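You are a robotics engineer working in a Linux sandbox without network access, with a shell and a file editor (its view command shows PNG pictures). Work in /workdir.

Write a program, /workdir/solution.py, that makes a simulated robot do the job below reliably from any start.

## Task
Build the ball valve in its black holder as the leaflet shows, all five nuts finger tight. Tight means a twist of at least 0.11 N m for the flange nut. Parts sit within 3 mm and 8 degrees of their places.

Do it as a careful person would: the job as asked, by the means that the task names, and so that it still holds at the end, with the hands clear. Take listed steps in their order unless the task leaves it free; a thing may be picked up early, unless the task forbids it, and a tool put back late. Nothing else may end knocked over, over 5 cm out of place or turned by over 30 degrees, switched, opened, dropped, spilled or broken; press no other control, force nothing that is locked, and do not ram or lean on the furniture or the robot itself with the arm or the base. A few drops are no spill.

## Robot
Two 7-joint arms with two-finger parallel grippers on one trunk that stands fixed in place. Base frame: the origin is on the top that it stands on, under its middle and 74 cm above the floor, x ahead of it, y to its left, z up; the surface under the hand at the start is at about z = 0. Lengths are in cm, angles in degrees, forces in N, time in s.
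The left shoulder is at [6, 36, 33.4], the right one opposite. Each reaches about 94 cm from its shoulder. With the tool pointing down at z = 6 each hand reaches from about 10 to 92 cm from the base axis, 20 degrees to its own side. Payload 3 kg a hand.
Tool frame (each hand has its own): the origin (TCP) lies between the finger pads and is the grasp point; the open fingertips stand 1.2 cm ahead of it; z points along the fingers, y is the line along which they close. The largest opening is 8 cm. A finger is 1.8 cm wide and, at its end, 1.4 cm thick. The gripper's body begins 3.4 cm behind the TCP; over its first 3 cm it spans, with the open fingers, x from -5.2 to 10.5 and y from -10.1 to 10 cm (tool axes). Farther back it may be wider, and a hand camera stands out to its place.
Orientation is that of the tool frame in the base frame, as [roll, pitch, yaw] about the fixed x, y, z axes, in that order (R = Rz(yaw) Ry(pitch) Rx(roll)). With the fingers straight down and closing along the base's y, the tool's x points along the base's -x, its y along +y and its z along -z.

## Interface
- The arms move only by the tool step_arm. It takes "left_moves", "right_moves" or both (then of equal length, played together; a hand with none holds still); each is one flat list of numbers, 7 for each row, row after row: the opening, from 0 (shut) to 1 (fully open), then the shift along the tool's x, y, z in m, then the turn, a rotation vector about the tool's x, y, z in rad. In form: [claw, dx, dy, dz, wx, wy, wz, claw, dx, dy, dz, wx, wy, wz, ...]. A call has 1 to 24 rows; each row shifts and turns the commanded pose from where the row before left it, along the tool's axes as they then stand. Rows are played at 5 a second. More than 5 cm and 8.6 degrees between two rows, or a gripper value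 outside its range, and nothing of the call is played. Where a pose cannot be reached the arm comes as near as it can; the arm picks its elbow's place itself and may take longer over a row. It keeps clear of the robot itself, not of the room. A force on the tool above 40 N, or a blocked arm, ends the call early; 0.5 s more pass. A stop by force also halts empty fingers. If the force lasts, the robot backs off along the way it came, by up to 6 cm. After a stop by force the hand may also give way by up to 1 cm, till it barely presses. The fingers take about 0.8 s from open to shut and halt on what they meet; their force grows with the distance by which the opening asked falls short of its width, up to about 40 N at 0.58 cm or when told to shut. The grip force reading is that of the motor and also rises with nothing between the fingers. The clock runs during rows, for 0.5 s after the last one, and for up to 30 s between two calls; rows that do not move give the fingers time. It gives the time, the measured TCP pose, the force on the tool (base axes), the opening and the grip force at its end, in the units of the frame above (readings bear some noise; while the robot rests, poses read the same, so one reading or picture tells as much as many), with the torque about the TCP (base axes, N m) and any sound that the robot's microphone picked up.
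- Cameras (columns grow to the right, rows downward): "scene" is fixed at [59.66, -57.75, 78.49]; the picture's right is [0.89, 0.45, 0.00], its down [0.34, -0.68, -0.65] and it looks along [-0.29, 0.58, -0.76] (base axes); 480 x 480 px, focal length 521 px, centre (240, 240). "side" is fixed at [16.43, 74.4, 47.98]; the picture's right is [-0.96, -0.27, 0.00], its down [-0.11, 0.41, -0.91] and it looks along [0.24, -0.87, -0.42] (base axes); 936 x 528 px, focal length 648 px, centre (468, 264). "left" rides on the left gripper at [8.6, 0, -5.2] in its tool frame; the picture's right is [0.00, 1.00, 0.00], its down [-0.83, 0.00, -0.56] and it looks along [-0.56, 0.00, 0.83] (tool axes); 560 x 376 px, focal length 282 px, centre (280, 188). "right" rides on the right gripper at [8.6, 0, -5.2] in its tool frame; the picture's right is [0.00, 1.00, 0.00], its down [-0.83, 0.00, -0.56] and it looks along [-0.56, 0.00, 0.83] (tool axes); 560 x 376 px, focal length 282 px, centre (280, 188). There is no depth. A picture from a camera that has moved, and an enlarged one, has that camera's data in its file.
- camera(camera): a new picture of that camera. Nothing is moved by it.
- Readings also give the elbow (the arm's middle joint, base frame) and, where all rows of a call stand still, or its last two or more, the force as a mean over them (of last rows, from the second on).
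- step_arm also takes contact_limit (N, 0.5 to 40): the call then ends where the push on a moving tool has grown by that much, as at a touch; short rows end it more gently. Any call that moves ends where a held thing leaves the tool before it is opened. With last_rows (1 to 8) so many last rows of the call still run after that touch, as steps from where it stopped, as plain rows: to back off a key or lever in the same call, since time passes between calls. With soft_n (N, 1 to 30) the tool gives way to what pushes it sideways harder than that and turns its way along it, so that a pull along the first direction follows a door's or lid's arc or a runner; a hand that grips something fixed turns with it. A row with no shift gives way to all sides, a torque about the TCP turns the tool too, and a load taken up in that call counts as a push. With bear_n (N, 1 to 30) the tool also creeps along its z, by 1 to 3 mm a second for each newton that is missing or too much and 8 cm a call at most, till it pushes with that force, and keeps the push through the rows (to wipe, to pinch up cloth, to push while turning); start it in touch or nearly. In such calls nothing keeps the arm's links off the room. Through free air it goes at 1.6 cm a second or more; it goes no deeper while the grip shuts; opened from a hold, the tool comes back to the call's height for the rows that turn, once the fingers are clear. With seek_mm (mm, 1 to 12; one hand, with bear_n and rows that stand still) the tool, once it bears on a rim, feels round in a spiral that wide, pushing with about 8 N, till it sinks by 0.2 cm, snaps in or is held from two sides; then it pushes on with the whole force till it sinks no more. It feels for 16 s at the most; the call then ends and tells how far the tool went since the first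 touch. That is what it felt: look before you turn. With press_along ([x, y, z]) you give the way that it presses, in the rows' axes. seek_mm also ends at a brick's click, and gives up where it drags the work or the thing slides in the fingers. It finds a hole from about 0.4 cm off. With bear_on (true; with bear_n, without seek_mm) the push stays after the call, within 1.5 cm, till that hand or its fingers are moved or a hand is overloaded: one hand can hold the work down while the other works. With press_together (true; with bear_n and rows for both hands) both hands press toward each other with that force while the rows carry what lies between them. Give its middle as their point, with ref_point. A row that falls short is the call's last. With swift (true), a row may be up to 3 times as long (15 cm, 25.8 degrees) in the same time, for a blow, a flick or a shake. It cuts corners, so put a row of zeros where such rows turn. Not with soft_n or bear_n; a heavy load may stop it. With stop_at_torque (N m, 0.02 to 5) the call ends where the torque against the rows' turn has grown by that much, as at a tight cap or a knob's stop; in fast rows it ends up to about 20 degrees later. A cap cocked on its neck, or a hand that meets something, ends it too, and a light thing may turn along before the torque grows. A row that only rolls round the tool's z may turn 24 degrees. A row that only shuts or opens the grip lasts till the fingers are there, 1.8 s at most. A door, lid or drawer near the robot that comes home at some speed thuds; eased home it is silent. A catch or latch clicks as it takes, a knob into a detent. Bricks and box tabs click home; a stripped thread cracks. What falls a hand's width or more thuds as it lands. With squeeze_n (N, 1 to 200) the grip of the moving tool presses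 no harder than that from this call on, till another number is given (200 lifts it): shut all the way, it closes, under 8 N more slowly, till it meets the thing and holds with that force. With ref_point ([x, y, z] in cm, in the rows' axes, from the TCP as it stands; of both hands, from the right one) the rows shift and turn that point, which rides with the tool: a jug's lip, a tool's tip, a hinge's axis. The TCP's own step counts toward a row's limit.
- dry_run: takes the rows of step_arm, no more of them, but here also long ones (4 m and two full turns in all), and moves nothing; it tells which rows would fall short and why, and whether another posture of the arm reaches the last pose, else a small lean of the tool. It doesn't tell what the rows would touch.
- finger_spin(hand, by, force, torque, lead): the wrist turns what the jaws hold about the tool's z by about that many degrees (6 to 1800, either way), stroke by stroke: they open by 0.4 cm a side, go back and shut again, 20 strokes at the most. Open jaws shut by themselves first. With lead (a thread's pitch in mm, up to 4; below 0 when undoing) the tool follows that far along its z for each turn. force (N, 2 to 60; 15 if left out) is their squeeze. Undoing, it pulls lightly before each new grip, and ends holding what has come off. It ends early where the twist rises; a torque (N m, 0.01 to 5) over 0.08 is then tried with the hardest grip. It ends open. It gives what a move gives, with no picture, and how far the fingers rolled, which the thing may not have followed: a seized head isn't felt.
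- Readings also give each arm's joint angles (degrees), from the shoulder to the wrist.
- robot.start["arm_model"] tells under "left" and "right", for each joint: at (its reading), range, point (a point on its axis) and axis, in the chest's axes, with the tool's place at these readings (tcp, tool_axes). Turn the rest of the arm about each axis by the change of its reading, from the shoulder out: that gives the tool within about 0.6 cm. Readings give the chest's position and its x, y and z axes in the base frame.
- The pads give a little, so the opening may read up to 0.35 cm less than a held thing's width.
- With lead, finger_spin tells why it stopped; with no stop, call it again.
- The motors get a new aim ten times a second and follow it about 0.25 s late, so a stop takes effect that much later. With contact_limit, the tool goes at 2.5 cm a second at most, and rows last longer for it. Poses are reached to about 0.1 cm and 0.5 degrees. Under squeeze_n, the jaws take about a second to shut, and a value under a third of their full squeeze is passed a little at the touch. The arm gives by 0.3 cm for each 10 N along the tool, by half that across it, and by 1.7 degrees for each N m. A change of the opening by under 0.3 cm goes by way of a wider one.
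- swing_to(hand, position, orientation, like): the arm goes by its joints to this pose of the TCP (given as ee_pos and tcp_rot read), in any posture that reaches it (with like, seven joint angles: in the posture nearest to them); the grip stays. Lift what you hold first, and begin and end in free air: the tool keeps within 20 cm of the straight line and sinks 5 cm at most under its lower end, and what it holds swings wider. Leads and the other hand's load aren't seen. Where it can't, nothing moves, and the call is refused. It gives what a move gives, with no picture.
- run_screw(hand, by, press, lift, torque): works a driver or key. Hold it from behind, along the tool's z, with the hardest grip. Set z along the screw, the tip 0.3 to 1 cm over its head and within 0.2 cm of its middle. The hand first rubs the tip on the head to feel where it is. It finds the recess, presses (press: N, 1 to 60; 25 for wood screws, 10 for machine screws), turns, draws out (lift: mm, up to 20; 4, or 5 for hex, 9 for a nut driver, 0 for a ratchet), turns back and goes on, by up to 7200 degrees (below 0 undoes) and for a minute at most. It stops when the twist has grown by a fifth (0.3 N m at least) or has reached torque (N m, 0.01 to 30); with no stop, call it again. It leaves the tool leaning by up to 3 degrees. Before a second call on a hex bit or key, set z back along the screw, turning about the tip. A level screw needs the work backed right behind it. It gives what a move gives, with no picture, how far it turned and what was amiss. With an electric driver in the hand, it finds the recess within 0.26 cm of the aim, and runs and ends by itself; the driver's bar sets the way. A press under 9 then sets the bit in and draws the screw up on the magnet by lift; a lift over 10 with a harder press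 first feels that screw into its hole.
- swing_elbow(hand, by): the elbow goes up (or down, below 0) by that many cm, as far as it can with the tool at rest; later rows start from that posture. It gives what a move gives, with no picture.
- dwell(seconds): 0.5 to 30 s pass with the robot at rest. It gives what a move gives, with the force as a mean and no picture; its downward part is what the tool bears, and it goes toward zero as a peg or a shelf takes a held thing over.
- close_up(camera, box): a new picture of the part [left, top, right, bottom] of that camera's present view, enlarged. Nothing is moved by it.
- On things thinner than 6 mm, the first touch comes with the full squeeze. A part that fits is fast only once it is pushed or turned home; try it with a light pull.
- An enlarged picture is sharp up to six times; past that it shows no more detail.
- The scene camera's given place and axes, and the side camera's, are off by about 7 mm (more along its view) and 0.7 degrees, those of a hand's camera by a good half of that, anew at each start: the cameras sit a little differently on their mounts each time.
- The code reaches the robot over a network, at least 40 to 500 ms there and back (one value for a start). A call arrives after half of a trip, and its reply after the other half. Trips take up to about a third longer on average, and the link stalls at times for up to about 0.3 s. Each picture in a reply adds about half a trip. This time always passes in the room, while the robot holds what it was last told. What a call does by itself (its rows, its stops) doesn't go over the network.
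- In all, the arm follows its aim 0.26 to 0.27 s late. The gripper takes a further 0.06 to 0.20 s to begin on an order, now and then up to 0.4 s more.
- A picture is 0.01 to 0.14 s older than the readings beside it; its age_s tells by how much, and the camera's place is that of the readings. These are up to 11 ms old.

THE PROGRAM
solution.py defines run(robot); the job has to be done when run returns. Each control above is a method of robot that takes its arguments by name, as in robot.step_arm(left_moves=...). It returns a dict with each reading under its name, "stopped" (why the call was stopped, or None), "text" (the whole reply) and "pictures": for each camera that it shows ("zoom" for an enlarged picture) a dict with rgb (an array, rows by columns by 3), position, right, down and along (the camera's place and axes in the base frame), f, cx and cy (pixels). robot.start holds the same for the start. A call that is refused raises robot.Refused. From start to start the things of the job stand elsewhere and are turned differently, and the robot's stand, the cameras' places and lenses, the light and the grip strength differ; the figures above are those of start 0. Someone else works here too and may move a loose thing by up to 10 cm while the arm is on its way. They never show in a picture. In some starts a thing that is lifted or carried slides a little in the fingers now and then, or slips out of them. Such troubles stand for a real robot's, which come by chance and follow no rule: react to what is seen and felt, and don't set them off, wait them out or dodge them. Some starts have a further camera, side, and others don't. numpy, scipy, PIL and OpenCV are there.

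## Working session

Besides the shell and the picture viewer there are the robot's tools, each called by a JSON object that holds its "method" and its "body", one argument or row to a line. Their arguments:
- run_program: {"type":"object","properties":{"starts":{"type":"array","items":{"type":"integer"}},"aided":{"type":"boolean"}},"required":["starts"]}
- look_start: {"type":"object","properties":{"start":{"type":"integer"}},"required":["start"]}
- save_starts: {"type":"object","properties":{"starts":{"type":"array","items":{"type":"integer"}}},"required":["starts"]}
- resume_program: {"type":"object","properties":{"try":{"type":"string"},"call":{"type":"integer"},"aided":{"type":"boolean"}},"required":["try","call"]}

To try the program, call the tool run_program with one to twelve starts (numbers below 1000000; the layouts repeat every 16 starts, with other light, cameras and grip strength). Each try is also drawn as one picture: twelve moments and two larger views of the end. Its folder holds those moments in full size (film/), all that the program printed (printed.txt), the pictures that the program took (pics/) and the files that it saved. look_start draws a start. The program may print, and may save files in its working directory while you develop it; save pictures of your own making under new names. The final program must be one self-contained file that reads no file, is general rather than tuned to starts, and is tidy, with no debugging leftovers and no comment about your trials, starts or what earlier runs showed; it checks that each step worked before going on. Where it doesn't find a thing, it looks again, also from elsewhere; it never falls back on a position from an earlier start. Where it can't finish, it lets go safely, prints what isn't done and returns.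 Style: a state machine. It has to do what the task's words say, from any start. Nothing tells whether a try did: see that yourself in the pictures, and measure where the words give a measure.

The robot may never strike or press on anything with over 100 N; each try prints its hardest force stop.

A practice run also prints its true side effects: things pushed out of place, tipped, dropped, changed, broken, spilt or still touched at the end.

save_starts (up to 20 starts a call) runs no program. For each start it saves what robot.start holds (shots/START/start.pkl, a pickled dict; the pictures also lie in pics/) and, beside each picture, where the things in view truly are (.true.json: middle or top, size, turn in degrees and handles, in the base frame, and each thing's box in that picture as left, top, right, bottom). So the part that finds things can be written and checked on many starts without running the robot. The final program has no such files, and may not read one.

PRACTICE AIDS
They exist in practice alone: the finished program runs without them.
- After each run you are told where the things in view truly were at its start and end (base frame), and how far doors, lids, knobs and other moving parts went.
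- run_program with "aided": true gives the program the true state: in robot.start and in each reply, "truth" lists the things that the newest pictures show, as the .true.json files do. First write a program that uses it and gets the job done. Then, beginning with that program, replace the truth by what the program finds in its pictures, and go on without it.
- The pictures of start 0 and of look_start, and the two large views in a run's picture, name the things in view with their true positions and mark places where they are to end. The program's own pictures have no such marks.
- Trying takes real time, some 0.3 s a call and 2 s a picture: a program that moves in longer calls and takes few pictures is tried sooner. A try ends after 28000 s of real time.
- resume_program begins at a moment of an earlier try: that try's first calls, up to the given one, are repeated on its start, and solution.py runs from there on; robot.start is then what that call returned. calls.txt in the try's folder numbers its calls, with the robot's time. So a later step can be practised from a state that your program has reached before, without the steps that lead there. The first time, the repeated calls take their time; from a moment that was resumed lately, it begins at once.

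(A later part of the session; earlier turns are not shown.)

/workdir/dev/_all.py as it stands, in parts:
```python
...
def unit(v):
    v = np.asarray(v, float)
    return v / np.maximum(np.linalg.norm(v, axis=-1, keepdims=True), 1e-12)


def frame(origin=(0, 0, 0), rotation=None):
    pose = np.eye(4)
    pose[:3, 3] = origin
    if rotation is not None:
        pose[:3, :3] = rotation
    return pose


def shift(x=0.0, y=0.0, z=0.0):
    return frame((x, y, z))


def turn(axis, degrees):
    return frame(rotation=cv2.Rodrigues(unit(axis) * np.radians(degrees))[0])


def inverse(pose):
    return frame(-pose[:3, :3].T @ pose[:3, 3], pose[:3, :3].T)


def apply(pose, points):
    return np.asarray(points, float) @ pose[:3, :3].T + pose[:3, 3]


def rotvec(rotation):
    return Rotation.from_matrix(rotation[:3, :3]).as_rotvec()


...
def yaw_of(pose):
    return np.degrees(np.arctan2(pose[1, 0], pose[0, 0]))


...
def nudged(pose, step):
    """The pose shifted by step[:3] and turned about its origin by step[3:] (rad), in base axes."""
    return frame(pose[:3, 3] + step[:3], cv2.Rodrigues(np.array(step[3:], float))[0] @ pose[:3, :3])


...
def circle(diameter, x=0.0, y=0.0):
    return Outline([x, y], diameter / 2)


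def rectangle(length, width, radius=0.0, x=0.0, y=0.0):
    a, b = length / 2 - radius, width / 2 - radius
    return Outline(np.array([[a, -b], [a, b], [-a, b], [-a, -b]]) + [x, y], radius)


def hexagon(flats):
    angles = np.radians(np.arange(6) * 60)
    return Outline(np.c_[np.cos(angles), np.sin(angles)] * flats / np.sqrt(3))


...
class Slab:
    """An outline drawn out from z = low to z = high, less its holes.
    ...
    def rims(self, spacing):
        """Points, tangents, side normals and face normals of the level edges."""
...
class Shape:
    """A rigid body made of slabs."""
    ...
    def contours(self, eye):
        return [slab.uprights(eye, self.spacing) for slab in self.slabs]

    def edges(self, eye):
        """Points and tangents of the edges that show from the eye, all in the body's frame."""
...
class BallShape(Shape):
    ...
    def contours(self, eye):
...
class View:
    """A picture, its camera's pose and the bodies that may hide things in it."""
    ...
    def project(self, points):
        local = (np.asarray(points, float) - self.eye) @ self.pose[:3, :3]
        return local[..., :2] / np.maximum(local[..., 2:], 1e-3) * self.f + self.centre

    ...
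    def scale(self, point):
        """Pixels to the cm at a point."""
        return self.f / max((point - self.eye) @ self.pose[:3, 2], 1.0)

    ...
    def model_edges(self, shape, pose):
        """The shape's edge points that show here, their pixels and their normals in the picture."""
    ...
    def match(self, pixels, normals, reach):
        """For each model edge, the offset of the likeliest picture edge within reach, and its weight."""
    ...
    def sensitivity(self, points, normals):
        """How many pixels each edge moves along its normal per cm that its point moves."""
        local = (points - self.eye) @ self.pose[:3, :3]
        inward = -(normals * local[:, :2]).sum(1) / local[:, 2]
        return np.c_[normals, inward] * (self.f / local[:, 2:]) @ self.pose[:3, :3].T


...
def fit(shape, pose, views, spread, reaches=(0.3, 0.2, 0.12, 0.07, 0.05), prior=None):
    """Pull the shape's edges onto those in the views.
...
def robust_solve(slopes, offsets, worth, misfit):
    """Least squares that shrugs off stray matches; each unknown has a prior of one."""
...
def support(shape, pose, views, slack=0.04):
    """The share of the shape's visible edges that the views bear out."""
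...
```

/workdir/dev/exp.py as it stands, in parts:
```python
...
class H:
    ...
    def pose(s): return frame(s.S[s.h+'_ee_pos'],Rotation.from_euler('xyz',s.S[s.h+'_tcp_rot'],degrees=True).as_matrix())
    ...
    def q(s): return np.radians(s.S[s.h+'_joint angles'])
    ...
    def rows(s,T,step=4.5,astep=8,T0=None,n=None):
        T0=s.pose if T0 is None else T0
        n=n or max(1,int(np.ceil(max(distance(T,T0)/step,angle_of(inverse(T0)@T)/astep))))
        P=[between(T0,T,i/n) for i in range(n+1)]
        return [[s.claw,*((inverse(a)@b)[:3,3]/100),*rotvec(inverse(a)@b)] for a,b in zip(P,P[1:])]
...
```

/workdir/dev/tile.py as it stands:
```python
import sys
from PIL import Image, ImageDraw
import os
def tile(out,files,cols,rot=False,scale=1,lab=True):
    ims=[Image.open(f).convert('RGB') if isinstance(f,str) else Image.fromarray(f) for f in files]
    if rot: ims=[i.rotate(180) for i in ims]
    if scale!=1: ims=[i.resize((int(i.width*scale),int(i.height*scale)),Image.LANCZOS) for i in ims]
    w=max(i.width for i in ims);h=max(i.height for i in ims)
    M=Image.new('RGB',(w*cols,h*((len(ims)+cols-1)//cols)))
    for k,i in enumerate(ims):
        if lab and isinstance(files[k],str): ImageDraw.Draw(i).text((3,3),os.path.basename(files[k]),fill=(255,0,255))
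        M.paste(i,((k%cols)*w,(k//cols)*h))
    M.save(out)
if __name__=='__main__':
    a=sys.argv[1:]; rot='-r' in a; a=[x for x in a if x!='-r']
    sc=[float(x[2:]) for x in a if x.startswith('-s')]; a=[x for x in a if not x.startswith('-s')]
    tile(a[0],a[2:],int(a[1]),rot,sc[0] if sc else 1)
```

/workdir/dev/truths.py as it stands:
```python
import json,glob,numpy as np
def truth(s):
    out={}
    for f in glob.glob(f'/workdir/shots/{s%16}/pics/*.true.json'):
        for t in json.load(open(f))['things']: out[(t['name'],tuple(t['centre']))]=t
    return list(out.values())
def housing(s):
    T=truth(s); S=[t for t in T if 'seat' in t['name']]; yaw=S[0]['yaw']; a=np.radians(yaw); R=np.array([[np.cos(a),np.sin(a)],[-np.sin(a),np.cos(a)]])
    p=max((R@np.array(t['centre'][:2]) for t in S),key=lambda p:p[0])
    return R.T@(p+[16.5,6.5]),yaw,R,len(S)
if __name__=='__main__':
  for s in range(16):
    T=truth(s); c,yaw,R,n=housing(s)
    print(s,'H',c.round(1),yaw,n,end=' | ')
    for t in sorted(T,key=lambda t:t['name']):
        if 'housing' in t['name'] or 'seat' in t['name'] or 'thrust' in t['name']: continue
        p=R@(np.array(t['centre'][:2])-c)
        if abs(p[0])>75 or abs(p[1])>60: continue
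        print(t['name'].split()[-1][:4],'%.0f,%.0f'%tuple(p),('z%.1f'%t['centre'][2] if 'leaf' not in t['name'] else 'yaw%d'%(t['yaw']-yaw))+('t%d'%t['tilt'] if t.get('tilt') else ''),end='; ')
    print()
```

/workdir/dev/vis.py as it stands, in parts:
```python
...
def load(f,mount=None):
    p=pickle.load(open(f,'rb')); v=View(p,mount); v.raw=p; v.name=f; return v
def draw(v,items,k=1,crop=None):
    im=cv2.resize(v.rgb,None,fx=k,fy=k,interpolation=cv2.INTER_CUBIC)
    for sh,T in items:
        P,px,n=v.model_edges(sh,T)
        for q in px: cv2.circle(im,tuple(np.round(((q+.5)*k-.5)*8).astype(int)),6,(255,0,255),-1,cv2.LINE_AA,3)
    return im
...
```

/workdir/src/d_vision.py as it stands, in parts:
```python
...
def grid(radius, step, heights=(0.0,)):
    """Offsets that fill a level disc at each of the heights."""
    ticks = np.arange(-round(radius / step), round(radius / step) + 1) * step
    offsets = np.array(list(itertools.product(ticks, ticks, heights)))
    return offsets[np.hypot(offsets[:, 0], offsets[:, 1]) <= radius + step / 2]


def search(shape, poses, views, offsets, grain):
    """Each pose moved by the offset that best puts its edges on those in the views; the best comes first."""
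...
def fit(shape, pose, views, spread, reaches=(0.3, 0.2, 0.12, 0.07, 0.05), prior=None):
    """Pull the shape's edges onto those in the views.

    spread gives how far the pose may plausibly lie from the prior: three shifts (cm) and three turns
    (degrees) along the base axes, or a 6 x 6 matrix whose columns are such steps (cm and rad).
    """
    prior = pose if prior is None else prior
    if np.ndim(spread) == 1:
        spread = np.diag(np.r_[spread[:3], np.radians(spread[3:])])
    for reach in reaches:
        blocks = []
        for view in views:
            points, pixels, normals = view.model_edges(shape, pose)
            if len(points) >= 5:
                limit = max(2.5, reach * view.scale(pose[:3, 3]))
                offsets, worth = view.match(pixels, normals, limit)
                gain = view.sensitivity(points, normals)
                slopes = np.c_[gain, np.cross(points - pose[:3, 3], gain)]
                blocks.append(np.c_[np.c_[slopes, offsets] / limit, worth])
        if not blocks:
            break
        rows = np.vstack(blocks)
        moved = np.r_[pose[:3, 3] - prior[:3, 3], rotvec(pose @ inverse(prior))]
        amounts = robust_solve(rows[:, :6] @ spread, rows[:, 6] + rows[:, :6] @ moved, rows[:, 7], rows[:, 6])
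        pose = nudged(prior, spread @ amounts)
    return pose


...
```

View /workdir/v/a.png

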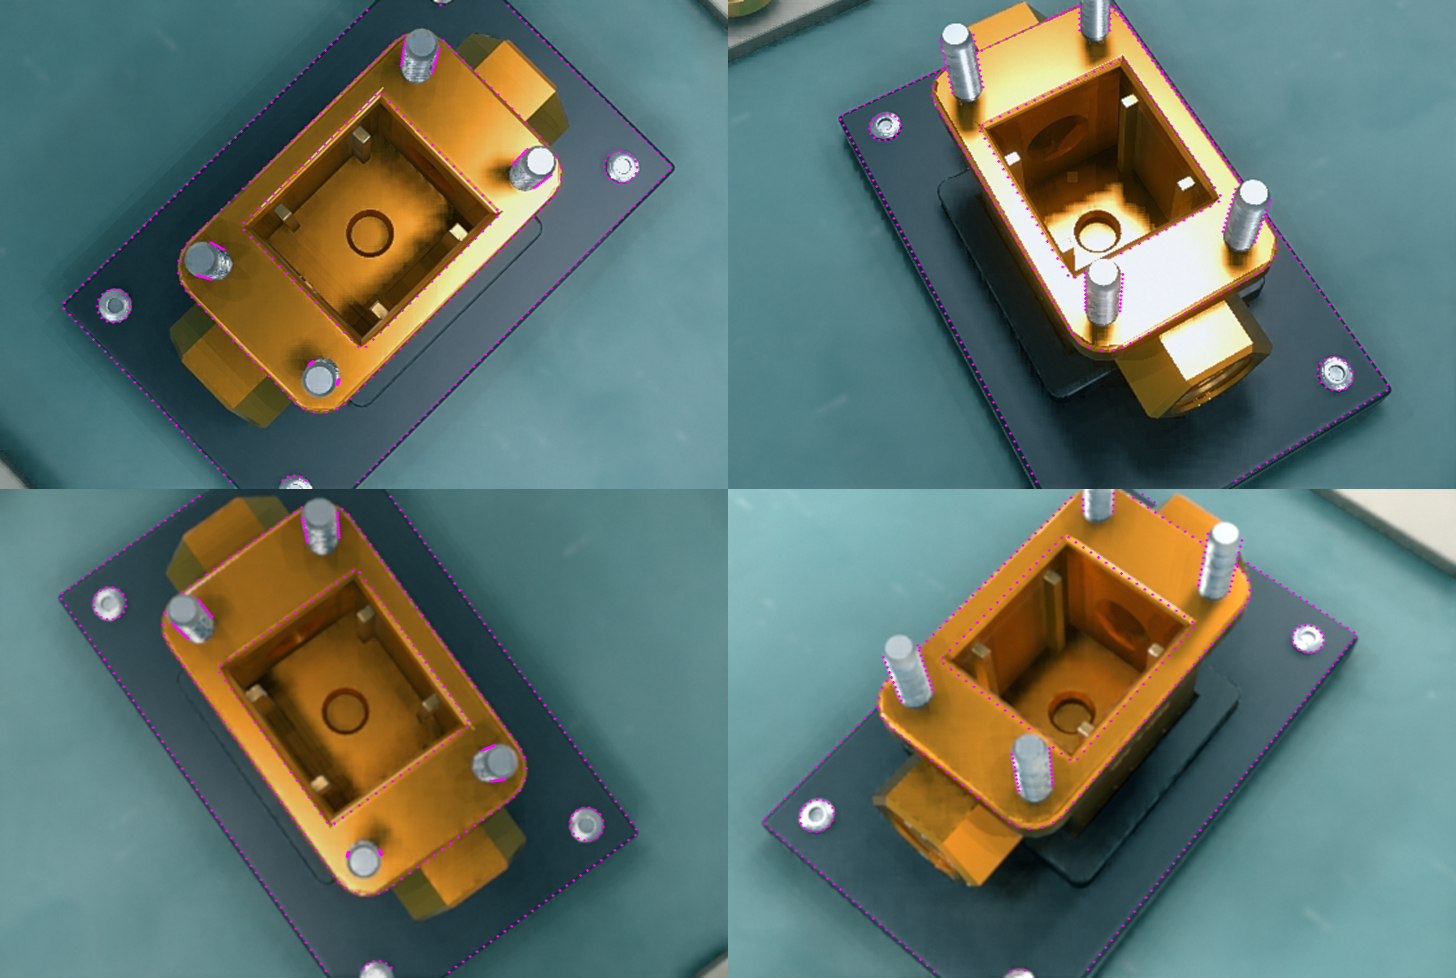

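```bash
cd /workdir; cat > /tmp/t.py <<'E'
__name__='x'
exec(open('/workdir/dev/kit1.py').read())
M=pickle.load(open('dev/mount0.pkl','rb')); H=shift(36.06,1.02)@turn(Z,-89.9); ims=[]
def crop(v,P,cm=2.4,n=200):
    c=v.project(P); r=cm/2*v.scale(P); k=n/2/r
    return cv2.warpAffine(v.rgb,np.array([[k,0,n/2-k*c[0]],[0,k,n/2-k*c[1]]]),(n,n),flags=cv2.INTER_CUBIC)
for P in ([6.8,-3.8,1.3],[3.5,1.9,8.5],[0,0,1.9]):
  for h in ('left','right'):
    for i in (0,2,4,7):
        v=load(f'runs/004_start0/c_{h}{i}.pkl',M[h]); ims.append(crop(v,apply(H,P)))
tile('v/a.png',ims,8,rot=True)
for h in ('left','right'):
    for i in range(8):
        v=load(f'runs/004_start0/c_{h}{i}.pkl',M[h]); print(h,i,apply(inverse(H),v.eye),round(v.scale(H[:3,3]),1))
E
python3 /tmp/t.py
```

```text
left 0 [ 0.084 -0.228 28.75 ] 24.1
left 1 [  0.024 -14.299  24.338] 24.4
left 2 [-6.219 -1.088 27.969] 24.1
left 3 [-2.864  3.473 30.321] 24.3
left 4 [  4.209 -11.543  28.634] 24.1
left 5 [-13.643   7.344  39.364] 24.8
left 6 [ 3.953 -1.335 28.421] 24.1
left 7 [ 9.843 -3.16  26.486] 24.2
right 0 [ 0.121 -0.193 27.274] 25.3
right 1 [ -0.018 -13.17   23.232] 25.7
right 2 [ 5.737 -0.781 26.462] 25.5
right 3 [ 2.529  3.2   28.959] 25.6
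right 4 [ 7.531  9.68  27.224] 25.4
right 5 [-13.485   7.636  37.894] 25.7
right 6 [-3.561 -1.454 26.849] 25.4
right 7 [ 5.391 -8.13  25.086] 25.7
```

View /workdir/v/a.png

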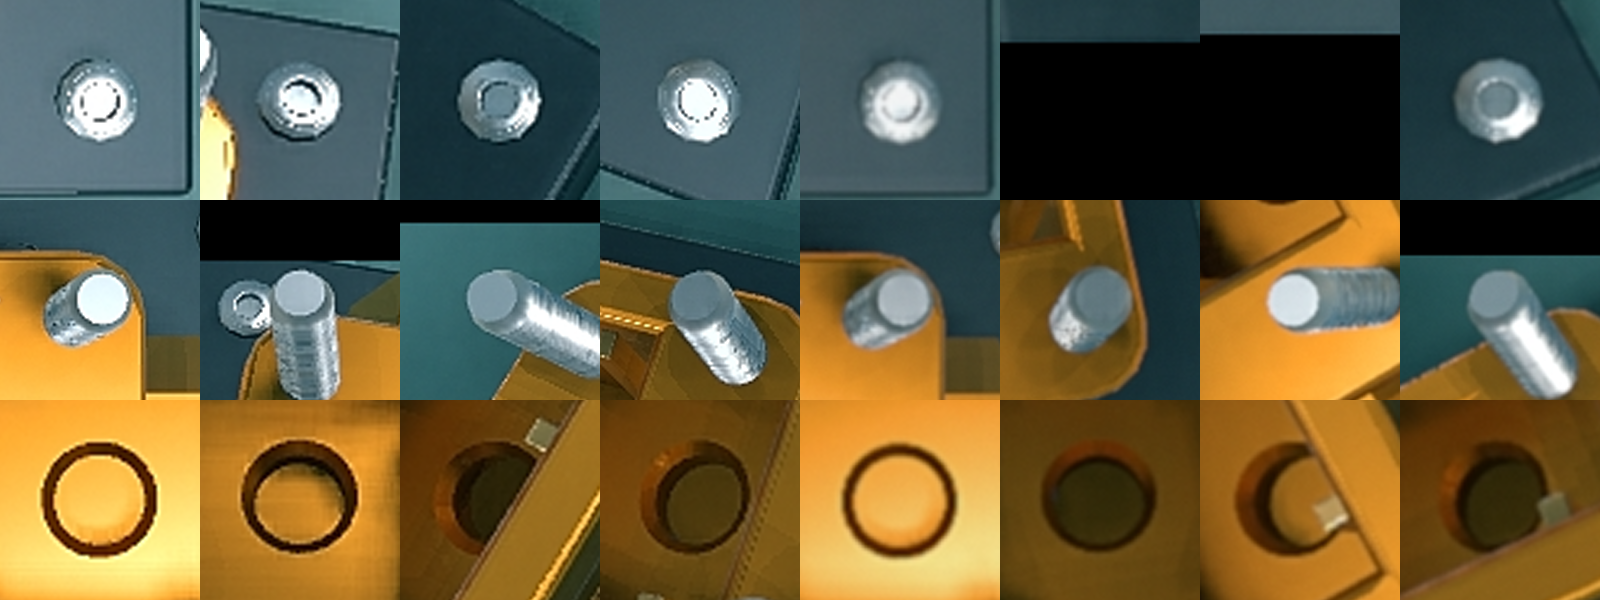

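```bash
cd /workdir; cat > dev/kit2.py <<'E'
__name__='x'
exec(open('/workdir/dev/kit1.py').read())
def mk(d):
    return Shape([*[Slab(circle(d['sd'],a*d['sx'],b*d['sy']),d['sz']-.1,d['sz'],edges='t') for a,b in Q],
      Slab(rectangle(9,5.58,.93),5.53,6.23,(rectangle(4.6,4.1),),edges=''),
      Slab(rectangle(5.8,5.2),1.2,5.73,(rectangle(4.6,4.1),),edges=''),Slab(hexagon(3.2),-5.9,-2.4,edges='',pose=shift(z=3.9)@turn(Y,90)),Slab(hexagon(3.2),2.4,5.9,edges='',pose=shift(z=3.9)@turn(Y,90)),
      Slab(circle(d['pd']),d['pz']-.1,d['pz'],edges='t'),
      *[Slab(circle(d['ud'],a*d['ux'],b*d['uy']),6.3,8.55,edges='s') for a,b in Q],
      *[Slab(circle(d['td'],a*d['ux'],b*d['uy']),8.5,d['uz'],edges='t') for a,b in Q]],.12)
d=dict(sd=.97,sx=6.8,sy=3.8,sz=1.3,pd=1.38,pz=1.9,ud=.8,ux=3.5,uy=1.9,td=.6,uz=8.7); names=list(d)
R='runs/004_start0/'; M=pickle.load(open('dev/mount0.pkl','rb')); T=shift(36.06,1.02)@turn(Z,-89.9)
V={h:[load(R+'c_%s%d.pkl'%(h,i),M[h]) for i in range(8)] for h in('left','right')}
for reach in (4,3,3,2.5,2.5,2.5):
    sh=mk(d); S2={nm:mk({**d,nm:d[nm]+1e-6}) for nm in names}; rows=[]
    for hi,h in enumerate(V):
        for v in V[h]:
            v.pose=v.reported@M[h]
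            P,px,n=v.model_edges(sh,T); off,ww=v.match(px,n,reach); S=v.sensitivity(P,n); j=np.zeros((len(P),18+len(names)))
            j[:,:3]=S; j[:,3:6]=np.cross(P-T[:3,3],S); j[:,6+6*hi:9+6*hi]=-S@v.pose[:3,:3]; j[:,9+6*hi:12+6*hi]=-np.cross(P-v.eye,S)@v.pose[:3,:3]
            eye=apply(inverse(T),v.eye); A=np.concatenate([sh.rims]+sh.contours(eye),1)[0]; idx=cKDTree(A).query(apply(inverse(T),P))[1]
            for k,nm in enumerate(names):
                Bq=np.concatenate([S2[nm].rims]+S2[nm].contours(eye),1)[0]
                if len(Bq)==len(A): j[:,18+k]=(((Bq-A)[idx]/1e-6)@T[:3,:3].T*S).sum(1)
            rows.append(np.c_[np.c_[j,off]/reach,ww])
    r=np.vstack(rows); sc=np.r_[1,1,1e-4,1e-5,1e-5,.1,[.5]*3,[.01]*3,[.5]*3,[.01]*3,[.2]*len(names)]
    x=sc*robust_solve(r[:,:-2]*sc,r[:,-2],r[:,-1],r[:,-2]); T=nudged(T,x[:6])
    for hi,h in enumerate(V): M[h]=M[h]@nudged(np.eye(4),x[6+6*hi:12+6*hi])
    for k,nm in enumerate(names): d[nm]+=x[18+k]
print(T[:3,3],yaw_of(T),{k:round(float(x),3) for k,x in d.items()})
for h in V:
    print(h,M[h][:3,3],np.degrees(rotvec(M[h])))
    for v in V[h]:
        v.pose=v.reported@M[h]; U=fit(mk(d),T,[v],np.array([.3,.3,.001,.01,.01,2]),(.1,.07,.05)); print('  ',U[:2,3]-T[:2,3],round(yaw_of(U),2),round(support(mk(d),U,[v]),2),end='')
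    print()
pickle.dump(M,open('dev/mount0b.pkl','wb'))
E
python3 dev/kit2.py
```

```text
[36.053  1.028  0.   ] -89.97473599426189 {'sd': 0.966, 'sx': 6.805, 'sy': 3.805, 'sz': 1.348, 'pd': 1.376, 'pz': 2.101, 'ud': 0.8, 'ux': 3.501, 'uy': 1.899, 'td': 0.596, 'uz': 8.717}
left [-0.022 -0.178 -0.769] [-0.14   0.114  0.013]
   [-0.001 -0.007] -89.98 0.93   [-0.017 -0.005] -89.95 0.89   [-0.001  0.004] -89.99 0.9   [-0.003 -0.024] -90.04 0.88   [0.005 0.004] -89.98 0.9   [-0.001 -0.004] -90.04 0.84   [-0.002  0.016] -89.98 0.93   [-0.007 -0.013] -90.0 0.92
right [-0.154  0.003  0.738] [0.205 0.258 0.303]
   [-0.01  -0.006] -89.96 0.87   [0.016 0.009] -89.97 0.84   [0. 0.] -89.95 0.88   [ 0.008 -0.   ] -90.03 0.88   [0.013 0.001] -89.97 0.88   [ 0.003 -0.002] -89.92 0.8   [0.002 0.019] -89.92 0.88   [0.012 0.004] -89.98 0.87
```

```bash
cd /workdir; cat > src/c_parts.py <<'E'
# ---------------------------------------------------------------- the holder, its trays and the leaflet
# The holder's frame: x along the pipe, y toward the leaflet, z = 0 on the table.

CORNERS = ((1, 1), (-1, -1), (1, -1), (-1, 1))
STUDS = [(3.5 * a, 1.9 * b) for a, b in CORNERS]
FLANGE = rectangle(9, 5.6, 0.95)
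ON_SIDE = turn(Y, 90)


def holder_shape(outlines):
    """The holder with the housing; without outlines, only its round marks count as edges."""
    top = "t" if outlines else ""
    cavity = (rectangle(4.75, 4.2),)
    return Shape([
        Slab(rectangle(15.8, 9.8), 0, 1.3, edges=top),
        Slab(rectangle(5.8, 5.2), 1.3, 5.6, cavity, ""),
        Slab(FLANGE, 5.55, 6.25, cavity, top + "h" * outlines),
        Slab(hexagon(3.2), 2.4, 5.9, edges="", pose=shift(z=4) @ ON_SIDE),
        Slab(hexagon(3.2), -5.9, -2.4, edges="", pose=shift(z=4) @ ON_SIDE),
        Slab(circle(1.38), 1.3, 2.1, edges="t"),
        *[Slab(circle(0.97, 6.8 * a, 3.8 * b), 1.3, 1.35, edges="t") for a, b in CORNERS],
        *[Slab(circle(0.8, *stud), 6.3, 8.55, edges="s") for stud in STUDS],
        *[Slab(circle(0.6, *stud), 8.5, 8.72, edges="t") for stud in STUDS],
    ], 0.3 if outlines else 0.12)


HOLDER, HOLDER_MARKS = holder_shape(True), holder_shape(False)


E
cat > src/e_finding.py <<'E'
def calibrate(views, holder):
    """Find each hand camera's true mount and the holder's pose from each hand's views of the holder."""
    hands = list(views)
    guesses = [holder @ turn(Z, degrees) for degrees in (-3, -1.5, 0, 1.5, 3)]
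    marks = HOLDER.rims[0, ::5]
    seen = {}
    for view in itertools.chain(*views.values()):
        pose = search(HOLDER, guesses, [view], grid(2.0, 0.15), 0.15)[0][1]
        pose = fit(HOLDER_MARKS, pose, [view], (0.3, 0.3, 0.6, 1, 1, 1), (0.25, 0.15, 0.1))
        seen[view] = view.project(apply(pose, marks))
    spread = np.r_[1, 1, 0.002, 0, 0, 0.05, np.tile(np.repeat([0.5, 0.01], 3), len(hands))]
    steps, guess = np.zeros(len(spread)), holder
    for reach in (None, None, 0.15, 0.1, 0.07, 0.05, 0.05):
        blocks = []
        for k, hand in enumerate(hands):
            for view in views[hand]:
                view.pose = view.reported @ nudged(np.eye(4), steps[6 * k + 6:6 * k + 12])
                limit = max(2.5, (reach or 0.3) * view.scale(holder[:3, 3]))
                if reach:
                    points, pixels, normals = view.model_edges(HOLDER_MARKS, holder)
                    offsets, worth = view.match(pixels, normals, limit)
                else:
                    points, normals = np.repeat(apply(holder, marks), 2, axis=0), np.tile(np.eye(2), (len(marks), 1))
                    offsets = (seen[view] - view.project(points[::2])).ravel()
                    worth = np.ones(len(points))
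                gain = view.sensitivity(points, normals)
                slopes = np.zeros((len(points), len(spread)))
                slopes[:, :6] = np.c_[gain, np.cross(points - holder[:3, 3], gain)]
                slopes[:, 6 * k + 6:6 * k + 12] = -np.c_[gain @ view.pose[:3, :3],
                                                         np.cross(points - view.eye, gain) @ view.pose[:3, :3]]
                blocks.append(np.c_[np.c_[slopes, offsets] / limit, worth])
        rows = np.vstack(blocks)
        slopes, offsets, worth = rows[:, :-2], rows[:, -2], rows[:, -1]
        steps = spread * robust_solve(slopes * spread, offsets + slopes @ steps, worth, offsets * bool(reach))
        holder = nudged(guess, steps[:6])
    return {hand: nudged(np.eye(4), steps[6 * k + 6:6 * k + 12]) for k, hand in enumerate(hands)}, holder


E
sed -i 's/        spread = np.diag(np.r_\[spread\[:3\], np.radians(spread\[3:\])\])/        spread = np.diag(np.r_[spread[:3], np.radians(spread[3:])])/' src/d_vision.py
cat > dev/kit3.py <<'E'
exec(open('/workdir/dev/vis.py').read())
from truths import housing
out={}
for s in (1,2,6,11):
    c,yaw,R,n=housing(s)
    V={h:[load(f) for f in sorted(glob.glob(f'runs/012_start{s}/cal_{h}?.pkl'))] for h in ('left','right')}; t0=time.time()
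    M,H=calibrate(V,shift(c[0]+.3,c[1]-.2)@turn(Z,yaw+1)); out[s]=(M,H)
    print(s,H[:3,3],round(yaw_of(H),2),round(time.time()-t0,1))
    for h in V:
        print('  ',h,M[h][:3,3],np.degrees(rotvec(M[h])),end=' ')
        for v in V[h]:
            U=fit(HOLDER_MARKS,H,[v],np.array([.3,.3,.001,.01,.01,2]),(.1,.07,.05)); print(U[:2,3]-H[:2,3],round(support(HOLDER_MARKS,H,[v]),2),end='')
        print()
pickle.dump(out,open('dev/cal012.pkl','wb'))
E
python3 dev/kit3.py
```

```text
1 [36.027 10.914 -0.   ] -89.55 0.5
   left [-0.158 -0.056 -0.024] [ 0.29  -0.041 -0.697] [ 0.001 -0.013] 0.85[0.012 0.036] 0.75[0.007 0.011] 0.89[-0.033  0.023] 0.68
   right [ 0.085 -0.251 -0.744] [-0.072  0.22  -0.131] [-0.032  0.007] 0.7[ 0.017 -0.01 ] 0.86[ 0.007 -0.005] 0.91[0.009 0.001] 0.8
2 [31.88  -9.271 -0.001] -44.82 0.5
   left [-0.162 -0.033 -0.346] [ 0.142 -0.269 -0.13 ] [-0.013  0.002] 0.87[0.011 0.012] 0.65[ 0.001 -0.005] 0.88[-0.034  0.006] 0.78
   right [-0.329  0.453 -0.164] [-0.403  0.273  0.067] [-0.003  0.031] 0.73[-0.009  0.001] 0.94[ 0.001 -0.009] 0.9[-0.009 -0.028] 0.79
6 [31.06   5.941 -0.   ] -89.97 0.5
   left [-0.235  0.028 -0.552] [ 0.106 -0.21   0.191] [ 0.007 -0.003] 0.88[-0.002  0.023] 0.82[ 0.009 -0.   ] 0.91[0.003 0.044] 0.54
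   right [0.354 0.154 0.639] [ 0.054  0.211 -0.307] [-0.012  0.009] 0.82[-0.006 -0.012] 0.85[-0.004 -0.006] 0.89[0.016 0.008] 0.81
11 [35.964  5.894 -0.001] -90.17 0.5
   left [ 0.131 -0.213 -0.085] [-0.007  0.133 -0.291] [ 0.005 -0.005] 0.86[ 0.    -0.006] 0.85[ 0.002 -0.008] 0.91[-0.012  0.029] 0.75
   right [-0.429 -0.448 -0.101] [ 0.165 -0.133  0.333] [-0.012  0.018] 0.77[-0.012 -0.003] 0.8[-0.004  0.013] 0.87[ 0.004 -0.005] 0.8
```

```bash
cd /workdir; cat > /tmp/t.py <<'E'
exec(open('/workdir/dev/vis.py').read())
np.set_printoptions(precision=5)
p=pickle.load(open('runs/012_start1/cal_left1.pkl','rb'))
print({k:v for k,v in p.items() if k not in('rgb','truth','tool')})
for h in ('left','right'):
  for f in sorted(glob.glob(f'runs/012_start1/cal_{h}*.pkl')):
    v=load(f); C=inverse(v.raw['tool'])@v.reported; print(C[:3,3],np.degrees(rotvec(C)),v.raw.get('age_s'))
E
python3 /tmp/t.py
```

```text
{'position': array([40.86, 21.4 , 27.43]), 'right': array([ 0.9074, -0.4202,  0.0016]), 'down': array([-0.3834, -0.8263,  0.4126]), 'along': array([-0.1721, -0.375 , -0.9109]), 'f': 746.0, 'cx': 282.6, 'cy': 190.6, 'age_s': 0.119, 'opening': 8.0, 'hand': 'left', 'state': {'left_ee_pos': [37.65, 14.58, 20.88], 'left_tcp_rot': [179.9, -9.8, 65.1], 'left_contact_force': [-0.3, -0.2, -0.1], 'left_wrist_torque': [0.04, -0.01, -0.01], 'left_opening': 8.0, 'left_grasp_force': 0.0, 'left_joint angles': [28.2, -16.1, 9.1, 156.2, -10.6, 42.2, -70.0], 'left_elbow': [4.48, 35.45, 66.28], 'right_ee_pos': [6.01, -72.01, 44.99], 'right_tcp_rot': [-179.9, 0.0, 90.1], 'right_contact_force': [0.2, 0.8, -0.7], 'right_wrist_torque': [0.01, 0.01, 0.01], 'right_opening': 8.02, 'right_grasp_force': 0.1, 'right_joint angles': [-73.0, -37.4, -12.8, 135.4, -7.9, 81.3, 7.8], 'right_elbow': [0.83, -24.45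, 63.31], 'left_mean force': [0.02, -0.11, -0.04], 'right_mean force': [-0.12, -0.01, -0.03]}}
[ 8.58686 -0.07881 -5.19599] [-27.01326 -26.85055  86.9831 ] 0.111
[ 8.54245  0.04917 -5.17138] [-26.75966 -26.75823  87.01256] 0.119
[ 8.65547 -0.06595 -5.17879] [-26.86593 -26.80225  87.14423] 0.122
[ 8.59414 -0.04321 -5.14862] [-26.79868 -26.84706  87.17662] 0.121
[ 8.74505 -0.01349 -5.19324] [-26.70064 -26.90018  87.01836] 0.119
[ 8.5889  -0.08589 -5.19421] [-26.81675 -26.81778  87.00948] 0.114
[ 8.72795  0.07012 -5.19654] [-26.73753 -26.81934  87.10149] 0.133
[ 8.71794 -0.11182 -5.21968] [-26.85963 -26.82393  87.05744] 0.121
```

```bash
cd /workdir; cat > /tmp/t.py <<'E'
exec(open('/workdir/dev/vis.py').read())
np.set_printoptions(precision=3)
for f in sorted(glob.glob('runs/004_start0/c_left*.pkl'))+sorted(glob.glob('runs/009_start0/*_hand.pkl'))+sorted(glob.glob('runs/009_start0/*_over.pkl'))+sorted(glob.glob('runs/005_start0/ball*.pkl')):
    v=load(f)
    if 'tool' in v.raw: C=inverse(v.raw['tool'])@v.reported; print(f[5:],C[:3,3],np.degrees(rotvec(C)),v.raw.get('age_s'))
st=pickle.load(open('shots/3/start.pkl','rb'))
for h in ('left','right'):
    v=View(st['pictures'][h]); T=frame(st[h+'_ee_pos'],Rotation.from_euler('xyz',st[h+'_tcp_rot'],degrees=True).as_matrix()); C=inverse(T)@v.reported; print(C[:3,3],np.degrees(rotvec(C)))
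E
python3 /tmp/t.py; sed -n 1,12p runs/012_start1/calls.txt | cut -c1-250
```

```text
009_start0/bonnet_hand.pkl [ 8.689  0.185 -5.196] [-26.753 -26.823  87.171] 0.035
009_start0/nut_hand.pkl [ 8.569  0.039 -5.195] [-26.535 -26.817  87.028] 0.027
009_start0/bonnet_over.pkl [ 8.687  0.041 -5.192] [-26.872 -26.783  87.056] 0.022
009_start0/nut_over.pkl [ 8.598 -0.024 -5.225] [-26.754 -26.788  87.104] 0.046
005_start0/ball0.pkl [ 8.645  0.056 -5.171] [-26.836 -26.801  86.996] 0.04
005_start0/ball1.pkl [ 8.713  0.007 -5.194] [-26.792 -26.805  87.116] 0.024
005_start0/ball2.pkl [ 8.649  0.037 -5.147] [-26.847 -26.783  87.069] 0.025
[ 8.58 -0.07 -5.15] [-26.856 -26.755  87.087]
[ 8.57 -0.1  -5.19] [-26.846 -26.741  87.096]
1 3.7 s swing_to
2 5.2 s step_arm
3 7.2 s swing_to
4 7.4 s camera
5 7.8 s close_up
6 8.1 s close_up
7 8.3 s close_up
8 8.6 s close_up
9 8.9 s close_up
10 9.2 s close_up
11 11.0 s step_arm
12 12.6 s swing_to
```

```bash
cd /workdir; cat > /tmp/t.py <<'E'
exec(open('/workdir/dev/vis.py').read())
DOWN=np.diag([-1.,1,-1,1])
CAMT=frame((8.6,0,-5.2),np.array([[0,1,0],[-0.8267,0,-0.5627],[-0.5627,0,0.8267]]).T)
def dn(x,y,z,yaw=0,pitch=0): return shift(x,y,z)@turn(Z,yaw)@turn(Y,pitch)@DOWN
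def eye(Xp,yaw,pitch,dist):
    T=dn(0,0,0,yaw,pitch); C=T@CAMT
    T[:3,3]=np.array(Xp)-C[:3,2]*dist-C[:3,3]; return T
def vec(C): return np.r_[C[:3,3],np.degrees(rotvec(C))]
for s in (1,2,6,11):
  tr=pickle.load(open(f'runs/012_start{s}/truth.pkl','rb')); res={'left':[],'right':[]}
  for f in sorted(glob.glob(f'runs/012_start{s}/part_*.pkl')):
    v=load(f); k,i=map(int,f[:-4].split('_')[-2:]); x,y,z=tr[k]['centre']; h=v.raw['hand']; sg=-1 if h=='left' else 1
    az=np.degrees(np.arctan2(y+36*sg,x-6)); T=eye([x,y,z],az+(-40,40)[i],8,34)
    res[h].append([vec(inverse(T@CAMT)@v.reported),vec(inverse(v.raw['tool']@CAMT)@v.reported),vec(inverse(T)@v.raw['tool'])])
  for h in res:
    a=np.array(res[h]); print(s,h,len(a),'cam-cmd',a[:,0].std(0),'cam-read',a[:,1].std(0),'read-cmd',a[:,2].std(0))
  print('   means',a.mean(0).round(2).tolist())
E
python3 /tmp/t.py
```

```text
1 left 7 cam-cmd [0.07  0.064 0.042 0.113 0.107 0.101] cam-read [0.072 0.066 0.018 0.115 0.072 0.101] read-cmd [0.028 0.036 0.027 0.147 0.118 0.089]
1 right 14 cam-cmd [0.066 0.056 0.032 0.13  0.082 0.125] cam-read [0.067 0.046 0.021 0.042 0.07  0.067] read-cmd [0.028 0.03  0.026 0.126 0.145 0.128]
   means [[-0.04, -0.11, -0.05, -0.08, -0.05, 0.04], [-0.04, -0.08, -0.05, -0.03, -0.04, 0.02], [0.01, -0.0, 0.0, 0.0, -0.06, 0.02]]
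2 left 10 cam-cmd [0.061 0.035 0.031 0.108 0.11  0.114] cam-read [0.053 0.025 0.009 0.035 0.041 0.038] read-cmd [0.025 0.031 0.022 0.102 0.11  0.111]
2 right 14 cam-cmd [0.049 0.056 0.034 0.131 0.086 0.113] cam-read [0.036 0.047 0.038 0.026 0.043 0.058] read-cmd [0.026 0.025 0.025 0.1   0.132 0.101]
   means [[-0.06, -0.04, -0.0, 0.01, 0.01, 0.03], [-0.06, -0.02, -0.02, 0.04, -0.0, 0.03], [-0.0, 0.0, 0.02, -0.01, -0.02, -0.01]]
6 left 15 cam-cmd [0.061 0.044 0.033 0.108 0.123 0.124] cam-read [0.056 0.038 0.034 0.105 0.175 0.087] read-cmd [0.024 0.025 0.034 0.158 0.141 0.128]
6 right 10 cam-cmd [0.056 0.056 0.054 0.119 0.106 0.12 ] cam-read [0.051 0.065 0.038 0.036 0.064 0.084] read-cmd [0.036 0.029 0.033 0.146 0.135 0.139]
   means [[-0.07, -0.07, -0.04, 0.01, -0.0, 0.04], [-0.07, -0.06, -0.04, -0.02, -0.04, 0.06], [0.01, 0.0, 0.01, -0.03, 0.03, -0.03]]
11 left 11 cam-cmd [0.047 0.073 0.027 0.108 0.146 0.137] cam-read [0.028 0.048 0.024 0.064 0.047 0.047] read-cmd [0.03  0.024 0.028 0.124 0.108 0.169]
11 right 12 cam-cmd [0.062 0.049 0.032 0.104 0.1   0.126] cam-read [0.054 0.045 0.03  0.042 0.076 0.052] read-cmd [0.024 0.017 0.018 0.136 0.104 0.136]
   means [[-0.03, -0.06, -0.04, 0.1, -0.02, 0.06], [-0.03, -0.07, -0.05, 0.09, -0.01, 0.05], [-0.01, -0.0, 0.01, 0.01, 0.01, 0.01]]
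```

```bash
cd /workdir; cat >> /tmp/t.py <<'E'
print()
for s in (1,2,6,11):
  for h in ('left','right'):
    V=[load(f) for f in sorted(glob.glob(f'runs/012_start{s}/part_*.pkl')+glob.glob(f'runs/012_start{s}/cal_*.pkl'))]; V=[v for v in V if v.raw['hand']==h]
    A=np.vstack([np.c_[np.eye(3),v.raw['tool'][:3,:3]] for v in V]); b=np.concatenate([v.eye-v.raw['tool'][:3,3] for v in V])
    x=np.linalg.lstsq(A,b,rcond=None)[0]; print(s,h,x,(A@x-b).reshape(-1,3).std(0))
    if s==1 and h=='right':
        for v in V: print('   ',v.name[-16:],v.raw['tool'][:3,3],round(yaw_of(v.raw['tool'])),v.eye-(v.raw['tool']@CAMT)[:3,3],np.degrees(rotvec(v.reported@inverse(v.raw['tool']@CAMT))))
E
python3 /tmp/t.py | tail -27
```

```text
1 left [ 0.013 -0.102 -0.016  8.639  0.002 -5.176] [0.027 0.023 0.016]
1 right [-0.003 -0.106  0.045  8.63   0.002 -5.158] [0.027 0.02  0.018]
    1/cal_right0.pkl [37.39 13.25 23.03] -123 [-0.058 -0.116  0.067] [-0.077 -0.082  0.08 ]
    1/cal_right1.pkl [32.25 12.23 20.97] 162 [-0.016 -0.085 -0.008] [-0.008  0.001  0.058]
    1/cal_right2.pkl [38.62  8.09 20.95] -48 [ 0.033 -0.141  0.019] [-0.009 -0.073 -0.029]
    1/cal_right3.pkl [30.63  2.59 20.79] -123 [ 0.03  -0.161  0.009] [0.034 0.    0.014]
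    art_bush_7_0.pkl [35.41 -5.39 25.53] 180 [-0.016 -0.101  0.007] [ 0.065 -0.07  -0.007]
    art_bush_7_1.pkl [ 41.42 -12.53  25.51] -100 [-0.016 -0.136  0.037] [ 0.045 -0.018 -0.085]
    rt_lever_8_0.pkl [ 36.67 -15.59  26.19] 166 [-0.076 -0.122  0.034] [ 0.02  -0.041  0.067]
    rt_lever_8_1.pkl [ 40.8  -23.96  26.27] -114 [-0.032 -0.123 -0.006] [-0.022 -0.038 -0.054]
    art_nut_10_0.pkl [14.7  13.1  24.74] -145 [ 0.002 -0.156  0.004] [ 0.126  0.016 -0.041]
    art_nut_10_1.pkl [23.7  10.58 24.77] -65 [-0.004 -0.112 -0.005] [ 0.045 -0.093 -0.07 ]
    art_nut_12_0.pkl [ 27.31 -15.27  25.58] 175 [-0.032 -0.065  0.001] [-0.027 -0.05   0.104]
    art_nut_12_1.pkl [ 32.63 -22.82  25.56] -105 [ 0.021 -0.14  -0.02 ] [ 0.04  -0.076 -0.019]
    art_nut_14_0.pkl [41.78 -2.76 24.97] 177 [-0.036 -0.084  0.01 ] [-0.056 -0.047 -0.101]
    art_nut_14_1.pkl [ 47.46 -10.21  24.98] -102 [-0.067 -0.139 -0.009] [-0.022 -0.045 -0.172]
    art_ring_6_0.pkl [32.67 -1.85 25.14] -174 [-0.063 -0.128  0.015] [-0.004  0.048  0.097]
    art_ring_6_1.pkl [39.38 -8.38 25.17] -94 [ 0.001 -0.148  0.004] [ 0.017 -0.076 -0.047]
    art_seat_0_1.pkl [31.97 20.74 26.86] -70 [-0.015 -0.147 -0.006] [-0.047 -0.049 -0.13 ]
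    art_seat_1_1.pkl [32.11 27.23 26.85] -69 [ 0.018 -0.152 -0.003] [ 0.109 -0.054 -0.008]
2 left [ 0.058 -0.053  0.03   8.624  0.001 -5.143] [0.012 0.016 0.012]
2 right [ 0.05  -0.071  0.06   8.627 -0.001 -5.142] [0.013 0.019 0.022]
6 left [ 0.045 -0.064  0.049  8.619 -0.01  -5.106] [0.021 0.026 0.029]
6 right [ 0.044 -0.103  0.023  8.637 -0.003 -5.18 ] [0.024 0.018 0.037]
11 left [-0.007 -0.075  0.01   8.63   0.004 -5.158] [0.017 0.02  0.015]
11 right [-0.013 -0.083  0.059  8.63  -0.001 -5.149] [0.028 0.021 0.013]
```

```bash
cd /workdir
cat > /tmp/t.py <<'E'
exec(open('/workdir/dev/vis.py').read())
C=pickle.load(open('dev/cal012.pkl','rb')); ims=[]
for s,h,i in ((6,'left',3),(1,'left',3),(1,'left',1),(1,'right',0)):
    M,H=C[s]; v=load(f'runs/012_start{s}/cal_{h}{i}.pkl',M[h]); ims.append(draw(v,[(HOLDER_MARKS,H)],1.4))
tile('v/a.png',ims,2,rot=True)
E
python3 /tmp/t.py
```

```text
(no output)
```

View /workdir/v/a.png

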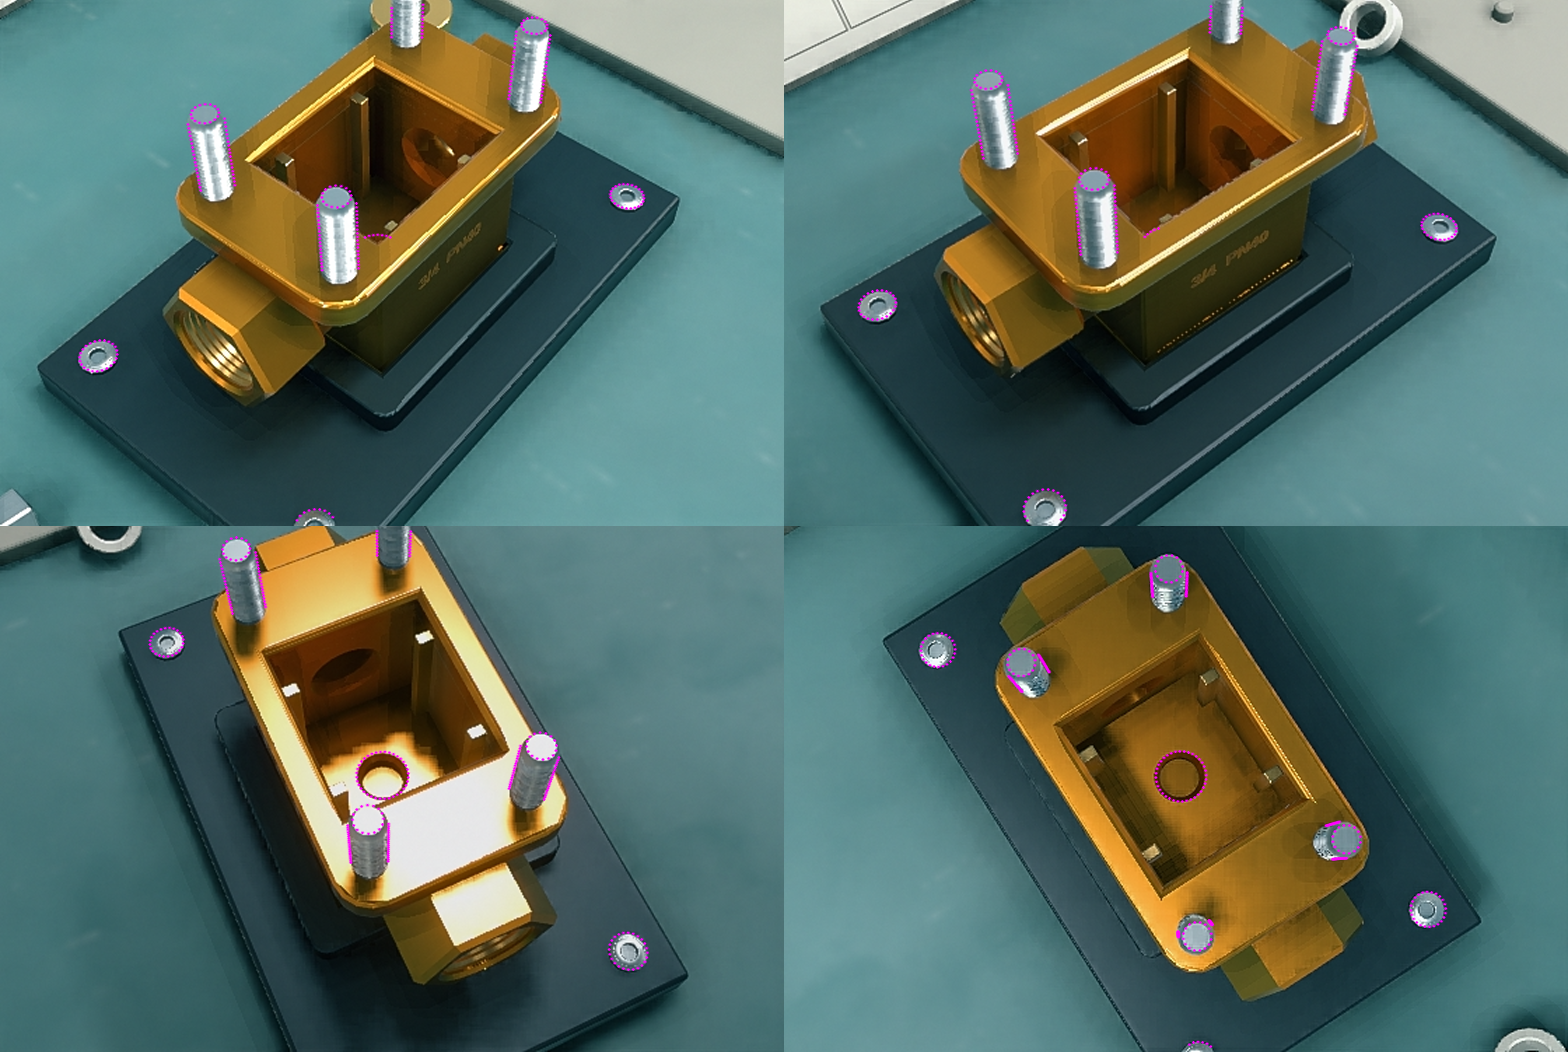

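```bash
cd /workdir; cat > /tmp/t.py <<'E'
exec(open('/workdir/dev/vis.py').read())
C=pickle.load(open('dev/cal012.pkl','rb'))
def ortho(V,H,x0,x1,y0,y1,z,k):
    xs,ys=np.meshgrid(np.arange(x0,x1,1/k),np.arange(y1,y0,-1/k)); P=apply(H,np.stack([xs,ys,xs*0+z],-1)); out=np.zeros(xs.shape+(3,),np.uint8); best=np.zeros(xs.shape)
    for v in V:
        px=v.project(P).astype(np.float32); q=unit(v.eye-P)[...,2]*((px>1)&(px<v.size-2)).all(-1); m=q>best; out[m]=cv2.remap(v.rgb,px,None,cv2.INTER_CUBIC)[m]; best[m]=q[m]
    for x in range(int(np.ceil(x0)),int(x1)):
        u=int((x-x0)*k); cv2.line(out,(u,0),(u,8),(255,255,0)); 
        if x%2==0: cv2.putText(out,str(x),(u-8,22),0,.4,(255,255,0))
    for y in range(int(np.ceil(y0)),int(y1)):
        u=int((y1-y)*k); cv2.line(out,(0,u),(8,u),(255,255,0))
        if y%2==0: cv2.putText(out,str(y),(10,u+4),0,.4,(255,255,0))
    return out
M,H=C[6]; V=[load(f,M[h]) for h in M for f in glob.glob(f'runs/012_start6/tile_{h}*.pkl')]
a=ortho(V,H,-40,-10,-13,13,.8,28); b=ortho(V,H,10,40,-13,13,.8,28)
tile('v/a.png',[a,b],2)
E
python3 /tmp/t.py
```

```text
(no output)
```

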